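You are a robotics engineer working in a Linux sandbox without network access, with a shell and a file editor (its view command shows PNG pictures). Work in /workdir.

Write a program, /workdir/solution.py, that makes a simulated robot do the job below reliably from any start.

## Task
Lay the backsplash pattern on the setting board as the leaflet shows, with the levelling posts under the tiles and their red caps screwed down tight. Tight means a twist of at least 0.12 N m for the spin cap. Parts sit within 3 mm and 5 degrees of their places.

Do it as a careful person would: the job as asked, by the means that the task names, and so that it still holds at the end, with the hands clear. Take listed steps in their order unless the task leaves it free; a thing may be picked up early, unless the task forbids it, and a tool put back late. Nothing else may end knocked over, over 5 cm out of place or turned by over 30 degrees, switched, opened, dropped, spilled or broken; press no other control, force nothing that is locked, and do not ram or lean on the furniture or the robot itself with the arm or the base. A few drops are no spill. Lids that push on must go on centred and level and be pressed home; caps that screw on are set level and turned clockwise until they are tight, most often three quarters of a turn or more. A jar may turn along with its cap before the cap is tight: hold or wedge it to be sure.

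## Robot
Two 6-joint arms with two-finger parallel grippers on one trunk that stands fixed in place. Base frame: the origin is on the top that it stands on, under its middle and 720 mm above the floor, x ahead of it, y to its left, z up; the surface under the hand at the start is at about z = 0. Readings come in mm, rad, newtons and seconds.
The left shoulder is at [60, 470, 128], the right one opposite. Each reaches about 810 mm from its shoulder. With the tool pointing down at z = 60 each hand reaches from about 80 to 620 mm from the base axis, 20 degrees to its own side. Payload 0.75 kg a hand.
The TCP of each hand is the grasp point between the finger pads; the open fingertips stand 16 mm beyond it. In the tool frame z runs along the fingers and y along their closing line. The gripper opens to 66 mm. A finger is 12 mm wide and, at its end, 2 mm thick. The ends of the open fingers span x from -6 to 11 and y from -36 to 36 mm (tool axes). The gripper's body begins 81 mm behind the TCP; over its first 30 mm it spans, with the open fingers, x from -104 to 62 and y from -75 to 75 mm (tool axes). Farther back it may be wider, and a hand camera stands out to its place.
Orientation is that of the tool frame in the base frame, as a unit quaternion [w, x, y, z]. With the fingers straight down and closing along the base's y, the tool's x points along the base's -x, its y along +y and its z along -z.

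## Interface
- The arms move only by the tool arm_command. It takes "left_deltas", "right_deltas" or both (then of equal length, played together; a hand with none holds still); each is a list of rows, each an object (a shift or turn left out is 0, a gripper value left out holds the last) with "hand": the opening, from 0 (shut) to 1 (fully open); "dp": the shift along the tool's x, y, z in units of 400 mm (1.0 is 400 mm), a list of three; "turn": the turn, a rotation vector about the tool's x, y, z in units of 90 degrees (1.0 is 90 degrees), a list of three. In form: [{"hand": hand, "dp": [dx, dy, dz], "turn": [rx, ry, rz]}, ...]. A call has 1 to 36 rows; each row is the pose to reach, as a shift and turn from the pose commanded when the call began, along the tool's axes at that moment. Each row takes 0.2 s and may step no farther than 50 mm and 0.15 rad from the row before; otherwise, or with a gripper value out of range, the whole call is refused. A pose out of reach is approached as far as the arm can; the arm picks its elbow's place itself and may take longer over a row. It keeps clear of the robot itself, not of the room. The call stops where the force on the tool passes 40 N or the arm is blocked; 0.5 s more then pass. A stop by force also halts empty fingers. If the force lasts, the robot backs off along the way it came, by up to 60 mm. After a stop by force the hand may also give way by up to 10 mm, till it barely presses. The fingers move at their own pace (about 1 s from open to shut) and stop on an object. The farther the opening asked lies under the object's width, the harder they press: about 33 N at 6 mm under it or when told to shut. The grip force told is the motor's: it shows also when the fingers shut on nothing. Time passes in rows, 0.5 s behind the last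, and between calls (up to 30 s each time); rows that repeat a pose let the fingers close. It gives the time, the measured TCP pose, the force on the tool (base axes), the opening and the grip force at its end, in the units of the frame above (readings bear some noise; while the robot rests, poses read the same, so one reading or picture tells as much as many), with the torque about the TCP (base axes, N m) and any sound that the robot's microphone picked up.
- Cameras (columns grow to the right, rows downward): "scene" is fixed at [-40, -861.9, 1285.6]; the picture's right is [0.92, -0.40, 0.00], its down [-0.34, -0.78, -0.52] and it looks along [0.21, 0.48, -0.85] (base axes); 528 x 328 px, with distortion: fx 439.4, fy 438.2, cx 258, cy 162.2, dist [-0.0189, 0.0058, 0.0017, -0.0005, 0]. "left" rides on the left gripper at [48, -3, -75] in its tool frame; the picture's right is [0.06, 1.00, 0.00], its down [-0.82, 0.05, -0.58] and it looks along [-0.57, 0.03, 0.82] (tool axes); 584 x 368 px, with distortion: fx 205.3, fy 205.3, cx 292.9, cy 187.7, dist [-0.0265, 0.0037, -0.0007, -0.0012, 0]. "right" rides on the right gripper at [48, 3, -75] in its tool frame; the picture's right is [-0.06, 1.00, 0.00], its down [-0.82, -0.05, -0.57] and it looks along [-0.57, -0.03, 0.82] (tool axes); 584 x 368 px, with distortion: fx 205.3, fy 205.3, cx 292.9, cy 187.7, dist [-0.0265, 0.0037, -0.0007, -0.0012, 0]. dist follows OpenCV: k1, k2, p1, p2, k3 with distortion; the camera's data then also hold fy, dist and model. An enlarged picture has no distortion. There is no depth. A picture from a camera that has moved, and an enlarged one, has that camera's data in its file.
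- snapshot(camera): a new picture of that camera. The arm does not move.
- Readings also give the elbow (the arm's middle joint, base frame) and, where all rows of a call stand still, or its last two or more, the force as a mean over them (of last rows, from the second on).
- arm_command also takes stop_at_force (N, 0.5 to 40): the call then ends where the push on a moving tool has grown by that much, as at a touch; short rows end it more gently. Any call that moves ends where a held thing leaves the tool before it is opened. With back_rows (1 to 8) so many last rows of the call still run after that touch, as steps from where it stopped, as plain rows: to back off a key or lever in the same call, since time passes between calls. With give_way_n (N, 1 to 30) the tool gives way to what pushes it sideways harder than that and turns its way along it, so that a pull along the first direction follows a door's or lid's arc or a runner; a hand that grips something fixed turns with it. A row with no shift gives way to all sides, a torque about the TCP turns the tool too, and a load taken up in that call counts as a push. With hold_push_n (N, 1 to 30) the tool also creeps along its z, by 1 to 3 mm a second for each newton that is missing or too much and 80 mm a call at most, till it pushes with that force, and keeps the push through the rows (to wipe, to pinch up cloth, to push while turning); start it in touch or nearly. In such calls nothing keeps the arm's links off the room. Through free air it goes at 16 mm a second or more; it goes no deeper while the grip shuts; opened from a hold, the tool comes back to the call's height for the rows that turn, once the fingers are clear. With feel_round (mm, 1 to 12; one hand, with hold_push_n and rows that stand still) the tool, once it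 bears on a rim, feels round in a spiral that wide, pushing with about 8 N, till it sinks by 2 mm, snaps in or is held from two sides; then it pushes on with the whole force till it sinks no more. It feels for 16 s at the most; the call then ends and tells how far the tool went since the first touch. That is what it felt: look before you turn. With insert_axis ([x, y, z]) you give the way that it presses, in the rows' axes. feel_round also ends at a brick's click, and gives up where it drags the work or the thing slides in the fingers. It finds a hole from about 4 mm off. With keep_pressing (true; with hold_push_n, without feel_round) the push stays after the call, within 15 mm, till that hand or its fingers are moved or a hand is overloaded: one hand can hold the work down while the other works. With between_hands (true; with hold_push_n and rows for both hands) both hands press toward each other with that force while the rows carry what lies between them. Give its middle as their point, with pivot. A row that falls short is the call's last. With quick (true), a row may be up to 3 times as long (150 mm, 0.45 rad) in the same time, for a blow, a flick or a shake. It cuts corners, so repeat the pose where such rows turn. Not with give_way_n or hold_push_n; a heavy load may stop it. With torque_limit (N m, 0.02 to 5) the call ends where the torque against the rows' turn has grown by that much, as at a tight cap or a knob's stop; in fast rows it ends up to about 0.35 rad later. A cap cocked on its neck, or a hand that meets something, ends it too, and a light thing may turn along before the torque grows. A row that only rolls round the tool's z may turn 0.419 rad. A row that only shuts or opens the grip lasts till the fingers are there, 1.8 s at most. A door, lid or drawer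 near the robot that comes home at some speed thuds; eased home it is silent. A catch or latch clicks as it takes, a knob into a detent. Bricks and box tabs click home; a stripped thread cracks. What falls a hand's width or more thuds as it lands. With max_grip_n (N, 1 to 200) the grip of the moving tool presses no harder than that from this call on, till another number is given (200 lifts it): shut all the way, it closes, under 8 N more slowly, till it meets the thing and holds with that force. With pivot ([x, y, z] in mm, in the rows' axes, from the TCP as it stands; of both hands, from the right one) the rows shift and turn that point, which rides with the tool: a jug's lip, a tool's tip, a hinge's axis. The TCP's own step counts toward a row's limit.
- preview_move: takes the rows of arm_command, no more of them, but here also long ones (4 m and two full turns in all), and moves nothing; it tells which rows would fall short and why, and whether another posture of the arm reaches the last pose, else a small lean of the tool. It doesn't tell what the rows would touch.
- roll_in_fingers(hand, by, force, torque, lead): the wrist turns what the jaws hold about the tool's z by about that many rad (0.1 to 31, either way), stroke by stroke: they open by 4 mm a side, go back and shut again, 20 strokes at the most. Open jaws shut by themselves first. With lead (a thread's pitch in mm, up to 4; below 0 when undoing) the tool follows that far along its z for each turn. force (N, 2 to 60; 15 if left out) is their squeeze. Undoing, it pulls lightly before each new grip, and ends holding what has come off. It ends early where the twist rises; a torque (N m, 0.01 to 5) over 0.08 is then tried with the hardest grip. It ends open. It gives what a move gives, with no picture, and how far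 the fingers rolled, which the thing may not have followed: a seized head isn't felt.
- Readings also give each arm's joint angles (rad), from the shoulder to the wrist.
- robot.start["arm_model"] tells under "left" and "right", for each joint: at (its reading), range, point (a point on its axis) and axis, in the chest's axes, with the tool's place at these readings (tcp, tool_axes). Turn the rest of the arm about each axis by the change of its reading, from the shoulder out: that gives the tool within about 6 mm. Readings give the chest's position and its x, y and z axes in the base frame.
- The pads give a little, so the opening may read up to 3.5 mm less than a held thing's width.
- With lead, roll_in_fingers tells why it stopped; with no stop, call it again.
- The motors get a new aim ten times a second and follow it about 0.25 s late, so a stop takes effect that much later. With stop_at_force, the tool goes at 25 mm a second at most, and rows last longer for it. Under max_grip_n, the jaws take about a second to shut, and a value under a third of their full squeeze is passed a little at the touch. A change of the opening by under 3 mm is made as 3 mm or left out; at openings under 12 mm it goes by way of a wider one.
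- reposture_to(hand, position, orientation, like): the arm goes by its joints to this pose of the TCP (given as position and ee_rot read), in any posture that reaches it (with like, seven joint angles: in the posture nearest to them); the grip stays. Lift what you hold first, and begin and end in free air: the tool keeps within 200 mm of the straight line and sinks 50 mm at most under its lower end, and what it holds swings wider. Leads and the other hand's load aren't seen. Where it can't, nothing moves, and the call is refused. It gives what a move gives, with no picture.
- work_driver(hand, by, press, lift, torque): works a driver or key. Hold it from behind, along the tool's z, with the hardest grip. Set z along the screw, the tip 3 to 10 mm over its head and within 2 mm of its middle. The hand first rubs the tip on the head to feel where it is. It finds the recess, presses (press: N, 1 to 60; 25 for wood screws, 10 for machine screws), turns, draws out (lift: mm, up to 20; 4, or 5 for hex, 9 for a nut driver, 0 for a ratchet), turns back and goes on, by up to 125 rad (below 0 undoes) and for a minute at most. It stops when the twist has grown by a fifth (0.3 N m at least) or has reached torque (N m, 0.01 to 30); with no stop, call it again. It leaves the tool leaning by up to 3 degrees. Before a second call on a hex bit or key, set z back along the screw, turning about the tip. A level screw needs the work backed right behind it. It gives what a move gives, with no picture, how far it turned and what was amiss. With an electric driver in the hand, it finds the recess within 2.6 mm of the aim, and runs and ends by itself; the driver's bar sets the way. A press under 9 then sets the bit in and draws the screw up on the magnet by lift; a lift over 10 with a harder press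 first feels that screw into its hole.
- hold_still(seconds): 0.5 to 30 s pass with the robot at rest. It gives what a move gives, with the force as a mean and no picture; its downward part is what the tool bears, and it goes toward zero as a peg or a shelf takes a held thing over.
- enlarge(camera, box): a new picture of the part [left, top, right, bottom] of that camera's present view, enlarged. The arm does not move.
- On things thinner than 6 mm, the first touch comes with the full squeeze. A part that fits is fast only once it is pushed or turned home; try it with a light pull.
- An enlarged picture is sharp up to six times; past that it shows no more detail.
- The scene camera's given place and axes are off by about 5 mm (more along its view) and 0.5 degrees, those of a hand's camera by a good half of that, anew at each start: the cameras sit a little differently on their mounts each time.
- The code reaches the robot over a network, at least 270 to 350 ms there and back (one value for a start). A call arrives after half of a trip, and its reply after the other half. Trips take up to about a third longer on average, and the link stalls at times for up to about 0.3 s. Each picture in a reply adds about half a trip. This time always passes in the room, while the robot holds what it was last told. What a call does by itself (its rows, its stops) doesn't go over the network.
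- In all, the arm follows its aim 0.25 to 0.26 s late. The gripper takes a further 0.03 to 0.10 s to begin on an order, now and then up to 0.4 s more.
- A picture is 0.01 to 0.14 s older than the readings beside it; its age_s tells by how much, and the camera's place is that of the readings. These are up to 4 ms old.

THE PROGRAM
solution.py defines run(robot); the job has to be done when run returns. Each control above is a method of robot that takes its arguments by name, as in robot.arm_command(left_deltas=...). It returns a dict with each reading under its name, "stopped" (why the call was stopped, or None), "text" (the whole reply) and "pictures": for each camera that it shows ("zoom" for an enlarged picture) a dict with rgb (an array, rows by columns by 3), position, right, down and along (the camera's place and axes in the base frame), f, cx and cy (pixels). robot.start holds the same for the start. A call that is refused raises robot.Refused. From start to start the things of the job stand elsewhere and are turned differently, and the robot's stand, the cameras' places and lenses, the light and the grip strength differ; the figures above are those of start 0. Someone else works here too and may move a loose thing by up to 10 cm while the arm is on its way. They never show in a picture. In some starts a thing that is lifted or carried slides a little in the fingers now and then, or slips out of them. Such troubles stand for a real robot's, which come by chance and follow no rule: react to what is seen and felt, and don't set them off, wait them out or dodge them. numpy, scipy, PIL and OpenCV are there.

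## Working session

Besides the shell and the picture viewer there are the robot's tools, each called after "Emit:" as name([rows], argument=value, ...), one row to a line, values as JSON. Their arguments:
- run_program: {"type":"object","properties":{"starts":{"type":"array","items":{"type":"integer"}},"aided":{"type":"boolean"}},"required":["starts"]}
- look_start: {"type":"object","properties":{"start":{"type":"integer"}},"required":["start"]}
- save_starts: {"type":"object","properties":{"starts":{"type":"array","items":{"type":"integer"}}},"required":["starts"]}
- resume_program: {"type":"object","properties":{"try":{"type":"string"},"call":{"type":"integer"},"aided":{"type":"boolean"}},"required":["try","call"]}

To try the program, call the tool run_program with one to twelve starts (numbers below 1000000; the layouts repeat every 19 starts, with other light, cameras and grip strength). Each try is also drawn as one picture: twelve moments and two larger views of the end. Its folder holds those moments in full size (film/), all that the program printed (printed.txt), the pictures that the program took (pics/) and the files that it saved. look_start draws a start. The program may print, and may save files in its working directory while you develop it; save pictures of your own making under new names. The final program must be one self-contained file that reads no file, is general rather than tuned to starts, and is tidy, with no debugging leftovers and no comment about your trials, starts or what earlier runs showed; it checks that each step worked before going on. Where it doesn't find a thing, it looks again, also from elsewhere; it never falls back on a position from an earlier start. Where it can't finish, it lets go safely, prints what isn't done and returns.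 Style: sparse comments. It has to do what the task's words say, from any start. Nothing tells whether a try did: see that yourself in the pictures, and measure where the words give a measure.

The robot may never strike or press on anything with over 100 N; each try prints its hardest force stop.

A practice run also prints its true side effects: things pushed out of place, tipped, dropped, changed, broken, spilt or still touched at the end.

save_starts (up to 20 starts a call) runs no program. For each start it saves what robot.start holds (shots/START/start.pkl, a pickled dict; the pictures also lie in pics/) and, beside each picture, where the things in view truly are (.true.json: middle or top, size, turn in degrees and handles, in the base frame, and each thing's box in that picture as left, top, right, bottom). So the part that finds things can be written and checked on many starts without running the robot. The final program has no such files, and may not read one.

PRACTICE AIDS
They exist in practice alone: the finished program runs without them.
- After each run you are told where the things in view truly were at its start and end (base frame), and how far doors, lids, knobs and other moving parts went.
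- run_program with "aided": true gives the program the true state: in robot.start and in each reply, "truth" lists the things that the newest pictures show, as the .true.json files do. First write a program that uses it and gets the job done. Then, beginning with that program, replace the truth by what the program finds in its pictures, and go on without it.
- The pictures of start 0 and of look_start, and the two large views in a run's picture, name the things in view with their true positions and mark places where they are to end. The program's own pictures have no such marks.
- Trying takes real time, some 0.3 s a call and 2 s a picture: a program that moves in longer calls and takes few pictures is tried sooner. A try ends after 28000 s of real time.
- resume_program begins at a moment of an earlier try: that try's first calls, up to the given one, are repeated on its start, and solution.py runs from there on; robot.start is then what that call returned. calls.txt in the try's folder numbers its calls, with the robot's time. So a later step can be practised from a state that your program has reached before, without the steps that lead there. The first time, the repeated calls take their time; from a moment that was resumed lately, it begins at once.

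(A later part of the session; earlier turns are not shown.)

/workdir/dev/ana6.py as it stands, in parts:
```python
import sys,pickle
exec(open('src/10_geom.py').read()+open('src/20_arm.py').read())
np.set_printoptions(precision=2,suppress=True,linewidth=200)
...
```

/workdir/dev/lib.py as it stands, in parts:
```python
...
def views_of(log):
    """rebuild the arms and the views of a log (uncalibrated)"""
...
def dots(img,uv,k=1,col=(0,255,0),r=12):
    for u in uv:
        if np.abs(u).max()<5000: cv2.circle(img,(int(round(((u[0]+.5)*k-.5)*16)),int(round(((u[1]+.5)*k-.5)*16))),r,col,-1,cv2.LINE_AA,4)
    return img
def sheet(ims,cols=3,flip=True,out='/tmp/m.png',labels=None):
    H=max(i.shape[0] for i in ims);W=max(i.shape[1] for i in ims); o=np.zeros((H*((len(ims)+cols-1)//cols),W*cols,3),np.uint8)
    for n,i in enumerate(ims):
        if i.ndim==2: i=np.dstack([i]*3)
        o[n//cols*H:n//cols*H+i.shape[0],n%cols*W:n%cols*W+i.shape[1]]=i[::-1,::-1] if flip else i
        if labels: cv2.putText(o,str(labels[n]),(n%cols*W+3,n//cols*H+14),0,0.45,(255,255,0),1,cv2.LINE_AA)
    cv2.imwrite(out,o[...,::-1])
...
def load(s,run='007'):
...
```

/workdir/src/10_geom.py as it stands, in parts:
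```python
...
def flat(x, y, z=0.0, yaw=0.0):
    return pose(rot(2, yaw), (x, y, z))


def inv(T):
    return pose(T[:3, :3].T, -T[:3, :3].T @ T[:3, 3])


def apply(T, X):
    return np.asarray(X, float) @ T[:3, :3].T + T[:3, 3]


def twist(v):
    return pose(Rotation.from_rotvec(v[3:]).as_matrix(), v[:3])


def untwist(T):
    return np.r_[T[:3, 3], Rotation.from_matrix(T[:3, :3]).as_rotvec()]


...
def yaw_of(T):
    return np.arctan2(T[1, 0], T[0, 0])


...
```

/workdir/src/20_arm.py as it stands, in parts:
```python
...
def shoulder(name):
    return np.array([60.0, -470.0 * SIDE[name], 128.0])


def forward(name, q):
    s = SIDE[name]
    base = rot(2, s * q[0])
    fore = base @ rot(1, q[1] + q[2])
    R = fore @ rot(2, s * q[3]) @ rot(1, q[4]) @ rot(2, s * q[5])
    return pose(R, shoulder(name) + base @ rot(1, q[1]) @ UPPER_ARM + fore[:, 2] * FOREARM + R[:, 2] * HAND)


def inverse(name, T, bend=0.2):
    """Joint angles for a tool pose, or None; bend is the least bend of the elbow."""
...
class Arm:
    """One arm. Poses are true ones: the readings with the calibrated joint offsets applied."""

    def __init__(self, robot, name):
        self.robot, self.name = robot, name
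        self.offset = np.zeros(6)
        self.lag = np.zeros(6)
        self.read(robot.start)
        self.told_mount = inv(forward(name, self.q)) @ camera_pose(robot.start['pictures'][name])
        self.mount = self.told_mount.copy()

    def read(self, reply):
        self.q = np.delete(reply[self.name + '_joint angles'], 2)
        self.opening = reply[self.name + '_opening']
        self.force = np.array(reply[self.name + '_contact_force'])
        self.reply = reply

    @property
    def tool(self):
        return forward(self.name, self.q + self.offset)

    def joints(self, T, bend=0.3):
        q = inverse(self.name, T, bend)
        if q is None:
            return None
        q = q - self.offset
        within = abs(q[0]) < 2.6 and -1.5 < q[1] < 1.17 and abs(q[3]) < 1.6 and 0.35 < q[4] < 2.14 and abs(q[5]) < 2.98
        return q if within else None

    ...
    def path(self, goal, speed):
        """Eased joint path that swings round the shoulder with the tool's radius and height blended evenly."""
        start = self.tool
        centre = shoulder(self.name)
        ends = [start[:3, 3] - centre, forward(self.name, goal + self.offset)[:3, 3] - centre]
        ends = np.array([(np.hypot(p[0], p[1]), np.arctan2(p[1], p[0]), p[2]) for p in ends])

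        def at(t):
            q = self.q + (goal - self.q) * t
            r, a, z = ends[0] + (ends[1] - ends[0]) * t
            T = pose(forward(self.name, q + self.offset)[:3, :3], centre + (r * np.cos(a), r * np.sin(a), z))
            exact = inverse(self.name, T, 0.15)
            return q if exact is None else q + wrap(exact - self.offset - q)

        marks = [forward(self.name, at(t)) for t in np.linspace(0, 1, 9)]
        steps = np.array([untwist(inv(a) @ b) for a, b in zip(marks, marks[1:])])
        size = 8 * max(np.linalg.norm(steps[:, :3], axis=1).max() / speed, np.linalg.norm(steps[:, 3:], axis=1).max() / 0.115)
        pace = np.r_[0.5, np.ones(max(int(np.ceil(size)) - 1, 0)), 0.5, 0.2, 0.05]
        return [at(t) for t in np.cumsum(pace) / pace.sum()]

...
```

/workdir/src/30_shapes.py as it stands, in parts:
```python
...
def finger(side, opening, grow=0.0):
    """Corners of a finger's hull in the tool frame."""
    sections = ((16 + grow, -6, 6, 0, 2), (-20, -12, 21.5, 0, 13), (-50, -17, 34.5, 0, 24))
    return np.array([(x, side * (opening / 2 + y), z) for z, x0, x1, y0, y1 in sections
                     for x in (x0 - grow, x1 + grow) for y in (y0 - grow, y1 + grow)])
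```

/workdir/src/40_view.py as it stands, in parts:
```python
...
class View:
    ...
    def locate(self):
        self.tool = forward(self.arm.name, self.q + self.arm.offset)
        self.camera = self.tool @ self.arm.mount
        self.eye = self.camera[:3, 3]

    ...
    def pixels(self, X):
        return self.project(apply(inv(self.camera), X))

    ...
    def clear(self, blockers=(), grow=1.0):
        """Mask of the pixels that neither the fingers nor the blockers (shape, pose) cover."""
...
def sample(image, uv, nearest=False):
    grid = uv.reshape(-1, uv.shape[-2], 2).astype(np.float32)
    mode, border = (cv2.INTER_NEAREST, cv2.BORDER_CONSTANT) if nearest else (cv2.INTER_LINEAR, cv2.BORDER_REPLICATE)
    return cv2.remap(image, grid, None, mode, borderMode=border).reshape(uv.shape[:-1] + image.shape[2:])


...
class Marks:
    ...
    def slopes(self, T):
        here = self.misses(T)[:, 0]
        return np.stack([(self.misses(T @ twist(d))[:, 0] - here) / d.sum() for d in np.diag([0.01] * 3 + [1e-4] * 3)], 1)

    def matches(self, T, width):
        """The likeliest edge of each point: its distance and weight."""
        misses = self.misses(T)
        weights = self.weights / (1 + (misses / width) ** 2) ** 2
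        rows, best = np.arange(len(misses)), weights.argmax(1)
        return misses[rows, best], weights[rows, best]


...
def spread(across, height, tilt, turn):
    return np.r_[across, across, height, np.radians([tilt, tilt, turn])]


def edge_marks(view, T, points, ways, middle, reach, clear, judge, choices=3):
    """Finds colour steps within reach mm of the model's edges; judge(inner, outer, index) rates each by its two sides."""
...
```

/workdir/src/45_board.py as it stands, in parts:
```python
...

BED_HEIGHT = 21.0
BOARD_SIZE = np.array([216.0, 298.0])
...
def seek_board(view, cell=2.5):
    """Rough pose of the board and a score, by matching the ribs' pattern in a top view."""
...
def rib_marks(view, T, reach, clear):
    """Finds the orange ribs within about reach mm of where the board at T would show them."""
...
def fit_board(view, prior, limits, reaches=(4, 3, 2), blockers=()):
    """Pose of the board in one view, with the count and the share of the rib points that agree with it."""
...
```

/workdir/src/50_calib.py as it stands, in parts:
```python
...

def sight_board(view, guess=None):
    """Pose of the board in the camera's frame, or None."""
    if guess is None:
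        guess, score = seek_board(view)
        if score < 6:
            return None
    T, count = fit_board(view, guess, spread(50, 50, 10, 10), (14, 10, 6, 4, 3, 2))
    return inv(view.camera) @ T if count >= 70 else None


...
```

```bash
cd /workdir && cat > /tmp/t9.py <<'E'
exec(open('/workdir/dev/lib.py').read())
R=pickle.load(open('/tmp/sights.pkl','rb')); res=pickle.load(open('/tmp/fits.pkl','rb'))
Z={}
for s in R:
    arms,ev=views_of(pickle.load(open(f'/workdir/runs/007_start{s}/log.pkl','rb')))
    V={i:v for i,k,v in ev if k=='view'}; S=[]
    for j,P,sh in R[s]:
        v=V[j]; T=v.camera@P; m=rib_marks(v,T,2,v.clear()); J=m.slopes(T); miss,w=m.matches(T,.5)
        S.append((v,P,np.linalg.inv(np.linalg.cholesky(np.linalg.inv(J.T@(J*w[:,None]))*0.6**2+np.diag([.15,.15,.15,6e-4,6e-4,6e-4])**2))))
    scale=np.array([1,1,1,.01,.01,.01])
    for n,a in arms.items():
      Sa=[x for x in S if x[0].arm is a]; B0=Sa[0][0].camera@Sa[0][1]; board=flat(B0[0,3],B0[1,3],21,yaw_of(B0))
      C=[x for x in res if x['s']==s and x['arm']==n and x['q']>0.8 and 'long' in x['t']['name']]
      o=[]
      for tilt in (0.001,0.6):
        loose=np.r_[50,50,50,tilt,tilt,10,4,4,6,0.7,0.7,0.7,.001,2,2,6,6,6]
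        def cam(x,v): return forward(n,v.q+x[12:]*.01)@a.told_mount@twist(x[6:12]*scale)
        def err(x):
            B=board@twist(x[:6]*scale); return np.concatenate([w@untwist(inv(P)@inv(cam(x,v))@B) for v,P,w in Sa]+[x/loose])
        f=least_squares(err,np.zeros(18),loss='soft_l1',f_scale=1.5); B=board@twist(f.x[:6]*scale)
        z=np.array([(inv(B)@cam(f.x,V[c['index']])@c['P'])[2,3] for c in C])
        Z.setdefault(tilt,[]).extend(z)
        o.append('chi %.2f Bz %.1f tilt %s z %s'%(f.fun[:48].std(),B[2,3],f.x[3:5],z.round(1)))
      print(s,n[0],' | '.join(o))
for k in Z: print(k,np.mean(Z[k]),np.std(Z[k]))
E
python3 /tmp/t9.py
```

```text
0 l chi 0.98 Bz 22.8 tilt [ 0. -0.] z [-23.2 -22.9 -22.7] | chi 0.81 Bz 21.3 tilt [ 0.33 -0.17] z [-22.9 -23.  -23.6]
0 r chi 0.81 Bz 24.9 tilt [-0. -0.] z [-22.7 -23.2 -22.6] | chi 0.54 Bz 25.3 tilt [-0.07 -0.37] z [-23.4 -22.7 -23. ]
1 l chi 1.63 Bz 23.1 tilt [ 0. -0.] z [-23.1 -21. ] | chi 0.59 Bz 20.9 tilt [ 0.6  -0.61] z [-22.  -22.4]
1 r chi 1.26 Bz 22.2 tilt [0. 0.] z [-21.2 -21.  -21.5 -22.2] | chi 0.73 Bz 20.8 tilt [-0.15  0.75] z [-22.3 -22.3 -22.2 -22.1]
2 l chi 0.98 Bz 19.1 tilt [-0.  0.] z [-19.6 -21.  -20.7] | chi 0.73 Bz 16.1 tilt [0.42 0.52] z [-20.5 -21.6 -21.3]
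2 r chi 1.10 Bz 22.8 tilt [-0. -0.] z [-21.2 -21.7 -20.9] | chi 0.93 Bz 21.4 tilt [-0.45  0.01] z [-21.5 -23.  -21.9]
3 l chi 1.29 Bz 20.1 tilt [-0.  0.] z [-21.6 -20.4 -21. ] | chi 0.78 Bz 17.3 tilt [0.41 0.74] z [-21.8 -21.6 -21.6]
3 r chi 0.78 Bz 23.5 tilt [0. 0.] z [-21.6 -21.9 -22.7] | chi 0.76 Bz 24.1 tilt [ 0.15 -0.03] z [-21.7 -21.8 -22.2]
4 l chi 1.02 Bz 22.0 tilt [ 0. -0.] z [-22.6 -21.6] | chi 0.76 Bz 18.5 tilt [ 0.63 -0.06] z [-22.5 -23.3]
4 r chi 1.18 Bz 22.0 tilt [0. 0.] z [-21.9 -21. ] | chi 0.97 Bz 20.7 tilt [-0.23  0.5 ] z [-22.2 -21.9]
5 l chi 2.29 Bz 19.0 tilt [-0.  0.] z [-21.1 -20.9 -20.2] | chi 1.20 Bz 20.8 tilt [-0.6   0.99] z [-20.9 -20.6 -21.7]
5 r chi 1.53 Bz 21.5 tilt [0. 0.] z [-21.  -21.9 -22. ] | chi 0.85 Bz 20.3 tilt [-0.12  0.83] z [-22.  -21.9 -22.3]
7 l chi 0.93 Bz 21.6 tilt [0. 0.] z [-22.  -22.1 -21.7] | chi 0.82 Bz 19.5 tilt [0.38 0.23] z [-22.  -22.3 -22.1]
7 r chi 0.96 Bz 22.9 tilt [0. 0.] z [-22.4 -22.1 -21.8] | chi 0.75 Bz 21.9 tilt [-0.2  0.4] z [-22.6 -22.3 -22.3]
9 l chi 0.95 Bz 21.0 tilt [ 0. -0.] z [-20.4 -21.9 -21.5] | chi 0.59 Bz 19.0 tilt [0.54 0.15] z [-22.1 -22.3 -22.4]
9 r chi 0.71 Bz 23.3 tilt [-0. -0.] z [-21.5 -21.8 -22.4] | chi 0.66 Bz 21.7 tilt [-0.3   0.02] z [-21.5 -21.8 -23.4]
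11 l chi 1.31 Bz 21.9 tilt [0. 0.] z [-21.6 -20.9] | chi 1.22 Bz 19.9 tilt [0.34 0.27] z [-22.3 -21.7]
11 r chi 0.94 Bz 23.6 tilt [-0. -0.] z [-22.4 -21.5 -21.6] | chi 0.70 Bz 24.2 tilt [ 0.02 -0.47] z [-21.7 -22.3 -21.2]
13 l chi 1.08 Bz 22.2 tilt [-0.  0.] z [-22.  -23.7 -22.4] | chi 0.62 Bz 23.3 tilt [-0.33  0.33] z [-22.3 -22.8 -22.2]
13 r chi 0.83 Bz 23.7 tilt [-0. -0.] z [-22.1 -21.5 -22.4] | chi 0.61 Bz 24.0 tilt [-0.03 -0.37] z [-22.1 -21.8 -21.8]
14 l chi 1.68 Bz 22.3 tilt [ 0. -0.] z [-21.1 -19.9] | chi 0.77 Bz 18.1 tilt [ 0.91 -0.2 ] z [-22.3 -22.3]
14 r chi 1.04 Bz 23.2 tilt [-0. -0.] z [-22.3 -21.8 -21.7] | chi 0.78 Bz 19.9 tilt [-0.69  0.33] z [-22.6 -22.6 -22.4]
18 l chi 0.93 Bz 23.8 tilt [-0.  0.] z [-22.1 -22.4 -22.7] | chi 0.84 Bz 25.9 tilt [-0.4  -0.18] z [-22.1 -22.3 -22.2]
18 r chi 0.88 Bz 22.8 tilt [-0.  0.] z [-22.  -21.7 -21.9] | chi 0.86 Bz 22.1 tilt [-0.15  0.09] z [-22.1 -21.8 -22.3]
0.001 -21.751969275833027 0.7886850027771655
0.6 -22.14707989481652 0.5793226271908746
```

```bash
cd /workdir && python3 - <<'E'
s=open('src/50_calib.py').read()
i=s.index('def sight_board')
s=s[:i]+'''class Sighting:
    """The board's pose in the frame of a view's camera, with a matrix that weighs errors in it."""

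    def __init__(self, view):
        self.view = view
        guess, _ = seek_board(view)
        T, count, share = fit_board(view, guess, spread(50, 50, 10, 10), (14, 10, 6, 4, 3, 2))
        self.good = count >= 100 and share > 0.65
        if self.good:
            marks = rib_marks(view, T, 2, view.clear())
            J, weight = marks.slopes(T), marks.matches(T, 0.5)[1]
            doubt = 0.36 * np.linalg.inv(J.T @ (J * weight[:, None])) + np.diag([0.15] * 3 + [6e-4] * 3) ** 2
            self.board, self.whiten = inv(view.camera) @ T, np.linalg.inv(np.linalg.cholesky(doubt))


def calibrate(arm, sightings):
    """Fits the arm's joint offsets and camera mount; returns the board's pose as that arm reckons it."""
    first = sightings[0].view.camera @ sightings[0].board
    level = flat(first[0, 3], first[1, 3], BED_HEIGHT, yaw_of(first))
    loose = np.r_[spread(50, 6, 0.4, 6), spread(4, 6, 0.4, 0.4), 1e-5, 0.02, 0.02, 0.06, 0.06, 0.06]

    def unpack(x):
        x = x * loose
        arm.mount, arm.offset = arm.told_mount @ twist(x[6:12]), x[12:]
        return level @ twist(x[:6])

    def errors(x):
        board = unpack(x)
        seen = [forward(arm.name, s.view.q + arm.offset) @ arm.mount @ s.board for s in sightings]
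        return np.concatenate([s.whiten @ untwist(inv(T) @ board) for s, T in zip(sightings, seen)] + [x])

    return unpack(least_squares(errors, np.zeros(18), loss='soft_l1', f_scale=1.5).x)
'''
open('src/50_calib.py','w').write(s)
s=open('src/45_board.py').read().replace('BED_HEIGHT = 21.0','BED_HEIGHT = 22.0'); open('src/45_board.py','w').write(s)
s=open('src/40_view.py').read().replace("self.tool = forward(self.arm.name, self.q + self.arm.offset)","self.tool = self.arm.tool_at(self.q)"); open('src/40_view.py','w').write(s)
s=open('src/20_arm.py').read()
s=s.replace("        self.offset = np.zeros(6)\n","        self.base, self.offset = np.eye(4), np.zeros(6)\n")
s=s.replace('''    @property
    def tool(self):
        return forward(self.name, self.q + self.offset)
''','''    def tool_at(self, q):
        return self.base @ forward(self.name, q + self.offset)

    @property
    def tool(self):
        return self.tool_at(self.q)
''')
s=s.replace("q = inverse(self.name, T, bend)\n        if q is None:","q = inverse(self.name, inv(self.base) @ T, bend)\n        if q is None:")
s=s.replace('''        start = self.tool
        centre = shoulder(self.name)
        ends = [start[:3, 3] - centre, forward(self.name, goal + self.offset)[:3, 3] - centre]
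''','''        centre = shoulder(self.name)
        ends = [forward(self.name, q + self.offset)[:3, 3] - centre for q in (self.q, goal)]
''')
s=s.replace("with the calibrated joint offsets applied","with the calibrated base and joint offsets applied")
open('src/20_arm.py','w').write(s)
E
cat > dev/recal.py <<'E'
exec(open('/workdir/dev/lib.py').read())
out={}
for s in (0,1,2,3,4,5,7,9,11,13,14,18):
    arms,ev=views_of(pickle.load(open(f'/workdir/runs/007_start{s}/log.pkl','rb')))
    S=[Sighting(v) for (i,k,r),(j,k2,v) in zip(ev,ev[1:]) if k=='cal']
    Bs={n:calibrate(a,[x for x in S if x.good and x.view.arm is a]) for n,a in arms.items()}
    B=flat(*np.mean([b[:2,3] for b in Bs.values()],0),BED_HEIGHT,np.mean([yaw_of(b) for b in Bs.values()]))
    out[s]=(B,{n:(a.offset,a.mount,B@inv(Bs[n])) for n,a in arms.items()})
pickle.dump(out,open('/tmp/calib.pkl','wb'))
E
python3 dev/recal.py; cp /tmp/calib.pkl dev/calib007.pkl
cat > /tmp/t10.py <<'E'
exec(open('/workdir/dev/lib.py').read())
# fingertip silhouette lines
ims=[];rows=[]
for s in (0,1,2,3,4,5,7,9,11,13,14,18):
    arms,B,o=load(s)
    for v in o['tips']:
        im=v.rgb.copy(); row=[]
        for side in (-1,1):
            t=np.linspace(1.5,14,14)[:,None]; h=v.opening/2
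            A,Bc,C=np.array([-6,side*h,16.]),np.array([6,side*h,16.]),np.array([6,side*(h+2),16.])
            segs=[(A,np.array([-.158,0,-1])),(A,np.array([.75,0,0])),(C,np.array([.42,side*.3,-1]))]
            L=[]
            for p,d in segs:
                P=p+t*d; W=np.tile(d/np.linalg.norm(d),(14,1))
                m=edge_marks(v,v.tool,P,W,np.array([2,side*(h+3),6.]),2.5,np.ones(v.rgb.shape[:2],np.uint8),lambda a,b,i:np.clip((b-a)[...,0]*2,0,1),1)
                uv=v.pixels(apply(v.tool,m.points)); e=uv+m.normals*(m.places-(uv*m.normals).sum(1)[:,None]); e=e[m.weights[:,0]>.3]
                if len(e)<6: L=None; break
                dots(im,e,r=10); l=cv2.fitLine(e.astype(np.float32),cv2.DIST_HUBER,0.5,.01,.01).ravel(); L.append(np.cross([l[2],l[3],1],[l[2]+l[0],l[3]+l[1],1]))
            if L is None: row+= [np.nan]*4; continue
            for a,b in ((0,1),(1,2)):
                c=np.cross(L[a],L[b]); c=c[:2]/c[2]; ray=v.arm.mount[:3,:3]@np.r_[(c-v.centre)/v.focal,1]; e=v.arm.mount[:3,3]
                X=e+ray*(16-e[2])/ray[2]; row+=[X[0],side*X[1]-h]
        rows.append(row); ims.append(im)
        if len(rows)%2: print(s,v.arm.name[0],v.opening,np.array(row),np.array([(row[0]+row[2]+row[4]+row[6])/4,(row[5]+row[7]-row[1]-row[3])/4,(row[5]+row[7]+row[1]+row[3])/4]))
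print(np.nanmean(rows,0),np.nanstd(rows,0))
sheet(ims[::8],3)
E
python3 /tmp/t10.py
```

```text
0 r 66.0 [-3.15  0.72  8.94 -0.65 -3.01  1.26  9.02 -0.19] [2.95 0.25 0.29]
0 l 66.0 [-2.59 -0.36  8.75 -1.15 -3.09  1.02  7.61 -0.71] [ 2.67  0.45 -0.3 ]
1 r 66.0 [  nan   nan   nan   nan -2.78  1.05  9.24 -0.24] [nan nan nan]
1 l 66.0 [ -2.41  -1.6    8.23  -1.87 -11.29   2.98   8.37   0.49] [ 0.72  1.74 -0.  ]
2 r 66.0 [-2.67 -0.13  8.38 -0.95 -2.96  1.37  8.17  0.78] [2.73 0.81 0.27]
2 l 66.0 [-3.39  0.31  7.22  0.24 -3.35  0.18  7.3  -0.02] [ 1.95 -0.1   0.18]
3 r 66.1 [  nan   nan   nan   nan -2.68 -0.05  8.44 -0.49] [nan nan nan]
3 l 66.1 [-2.54 -0.    9.18 -0.91  2.34 -2.38  9.59 -2.52] [ 4.64 -1.   -1.45]
4 r 65.9 [-3.32 -0.08  7.47 -0.16 -3.37  1.15  7.61  1.07] [2.1  0.62 0.49]
4 l 65.9 [-3.04  1.25  8.95 -0.23 -2.41 -0.44  8.45 -0.93] [ 2.99 -0.6  -0.09]
5 r 66.0 [-3.18  0.64  8.6  -0.56 -3.    1.53  8.67  0.58] [2.77 0.5  0.55]
5 l 66.0 [-2.64  0.02  8.95 -1.29 -2.83  0.55  8.49 -0.68] [ 2.99  0.29 -0.35]
7 r 65.9 [-3.02  0.73  8.82 -0.62 -3.01  1.22  9.05 -0.09] [2.96 0.26 0.31]
7 l 65.9 [-2.8   0.44  9.3  -1.21 -3.03  0.36  9.05 -0.83] [ 3.13  0.07 -0.31]
9 r 66.0 [-2.81  0.48  8.45 -0.25 -3.03  1.39  8.45  0.63] [2.76 0.45 0.57]
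9 l 66.0 [-3.19 -0.43  7.44 -0.47 -3.93  0.68  7.05  0.56] [1.84 0.54 0.08]
11 r 66.1 [-3.12  1.31  8.23  0.22 -2.7   0.16  8.38 -0.45] [ 2.7  -0.45  0.31]
11 l 66.1 [-2.89  0.08  9.48 -1.75   nan   nan   nan   nan] [nan nan nan]
13 r 66.0 [-3.14  0.57  7.67  0.19 -3.14  0.51  7.65  0.43] [2.26 0.04 0.42]
13 l 66.0 [-2.72  0.99  9.72 -1.02 -2.88  0.51  9.19 -1.53] [ 3.33 -0.25 -0.26]
14 r 66.0 [-2.95  0.33  7.93 -0.12 -3.03  0.61  7.91  0.33] [2.47 0.18 0.29]
14 l 66.0 [-3.01  0.74  7.9   0.46 -2.81 -0.38  7.97 -0.78] [ 2.51 -0.59  0.01]
18 r 66.0 [-2.82  1.11  8.95 -0.4  -3.15  1.    9.07 -0.36] [ 3.01 -0.02  0.34]
18 l 66.0 [-2.56 -0.88  8.42 -1.34 -0.41  0.05  8.8  -0.02] [ 3.56  0.56 -0.55]
[-2.9   0.29  8.4  -0.62 -2.96  0.66  8.42 -0.18] [0.26 0.69 0.78 0.65 1.55 0.79 0.63 0.72]
```

```bash
cd /workdir
python3 - <<'E'
s=open('src/30_shapes.py').read()
s=s.replace("sections = ((16 + grow, -6, 6, 0, 2), (-20, -12, 21.5, 0, 13), (-50, -17, 34.5, 0, 24))","sections = ((16 + grow, -3.2, 8.5, 0, 2), (-20, -9, 24, 0, 13), (-58, -16, 40, 0, 27))")
open('src/30_shapes.py','w').write(s)
E
cat > /tmp/t11.py <<'E'
exec(open('/workdir/dev/lib.py').read())
res=pickle.load(open('/tmp/fits.pkl','rb'))
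for n in sorted(set(x['t']['name'] for x in res)):
    r=[x for x in res if x['t']['name']==n and x['q']>.7]; c=np.array([x['col'] for x in r]); t=np.array([x['tab'] for x in r])
    print('%20s'%n,'abs',c.mean(0),c.std(0),'rel',(c-t).mean(0),(c-t).std(0),'min',(c-t).min(0),'max',(c-t).max(0))
t=np.array([x['tab'] for x in res]); print(t.mean(0),t.std(0))
arms,B,o=load(2); ims=[]
for v in o['survey'][:9]:
    im=v.rgb.copy(); im[cv2.morphologyEx(v.clear(),cv2.MORPH_GRADIENT,np.ones((2,2)))>0]=(255,0,255); ims.append(im)
sheet(ims,3)
E
python3 /tmp/t11.py
```

```text
    blue pencil trim abs [ 4.82 -0.3   0.33] [0.12 0.03 0.04] rel [-0.11 -0.24  0.28] [0.04 0.02 0.03] min [-0.18 -0.27  0.22] max [-0.03 -0.19  0.32]
    blue square tile abs [ 4.86 -0.33  0.37] [0.15 0.04 0.04] rel [-0.07 -0.27  0.29] [0.06 0.01 0.03] min [-0.18 -0.29  0.22] max [-0.   -0.24  0.33]
     green long tile abs [ 5.19 -0.12 -0.25] [0.12 0.03 0.05] rel [ 0.22 -0.04 -0.29] [0.04 0.02 0.04] min [ 0.1  -0.1  -0.36] max [ 0.28  0.   -0.21]
      levelling post abs [ 5.02  0.02 -0.03] [0.16 0.03 0.04] rel [-0.03  0.06 -0.07] [0.14 0.02 0.03] min [-0.3   0.03 -0.17] max [ 0.39  0.13 -0.02]
  orange square tile abs [ 4.9   0.55 -0.43] [0.1  0.06 0.04] rel [-0.01  0.6  -0.47] [0.03 0.06 0.03] min [-0.06  0.46 -0.52] max [ 0.05  0.7  -0.38]
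            spin cap abs [ 4.8   0.88 -0.14] [0.15 0.1  0.04] rel [-0.22  0.91 -0.18] [0.09 0.08 0.02] min [-0.39  0.76 -0.2 ] max [-0.04  1.08 -0.13]
     white long tile abs [ 5.5   0.01 -0.02] [0.07 0.02 0.02] rel [ 0.51  0.06 -0.07] [0.07 0.02 0.03] min [ 0.38 -0.   -0.12] max [0.66 0.09 0.  ]
[ 4.98 -0.05  0.05] [0.13 0.03 0.04]
```

View /tmp/m.png

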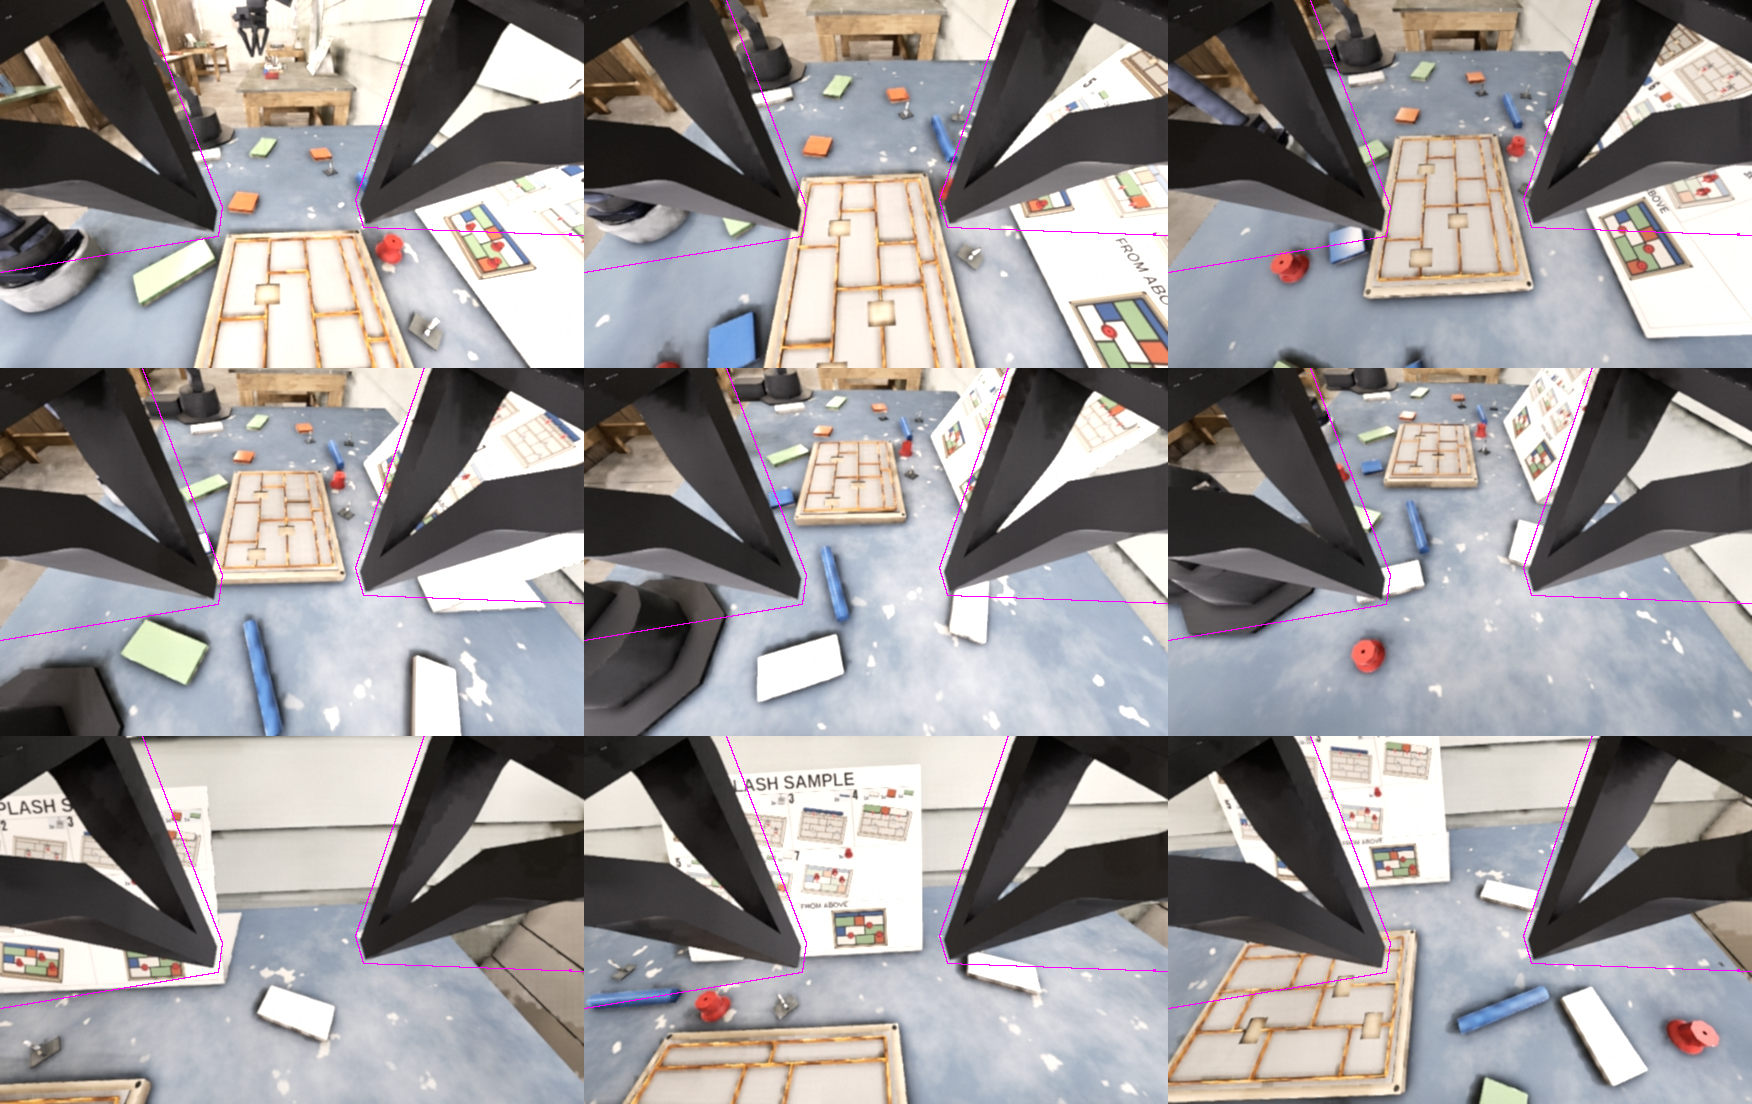

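```bash
cd /workdir && cat > /tmp/t12.py <<'E'
exec(open('/workdir/dev/lib.py').read())
ims=[]
for s in (2,14,0,9):
    arms,B,o=load(s); cell=1.5
    xs,ys=np.arange(-50,850,cell),np.arange(-750,750,cell); X=np.dstack(np.meshgrid(xs,ys,[2.0],indexing='ij'))
    acc=np.zeros(X.shape);W=np.zeros(X.shape[:2])
    for v in o['survey']:
        uv=v.pixels(X); d=np.linalg.norm(X-v.eye,axis=2); w=(sample(v.clear(),uv,True)>0)*(apply(inv(v.camera),X)[...,2]>50)*(300/d)**8
        acc+=sample(v.rgb,uv)*w[...,None]; W+=w
    im=(acc/(W[...,None]+1e-12)).astype(np.uint8)
    for x in range(0,851,100): im[int((x+50)/cell),::6]=(255,255,0)
    for y in range(-700,701,100): im[::6,int((y+750)/cell)]=(255,255,0)
    ims.append(cv2.resize(im,None,fx=.85,fy=.85,interpolation=cv2.INTER_AREA))
    v=o['survey'][3]; print(v.rgb[20,300],v.colour[20,300],np.median(v.colour[:100].reshape(-1,3),0), np.median(o['close'][0].colour[:100].reshape(-1,3),0))
sheet(ims,2)
E
python3 /tmp/t12.py
```

```text
[72 80 90] [ 4.61 -0.08  0.1 ] [ 5.35 -0.04  0.05] [ 5.07 -0.05  0.06]
[123 140 151] [ 5.06 -0.11  0.07] [ 5.06 -0.1   0.07] [ 4.88 -0.14  0.1 ]
[184 174 173] [ 5.28  0.05 -0.01] [ 4.62 -0.01  0.09] [ 4.7  -0.01  0.08]
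[111 128 136] [ 4.97 -0.12  0.05] [ 4.91 -0.11  0.06] [ 4.87 -0.12  0.06]
```

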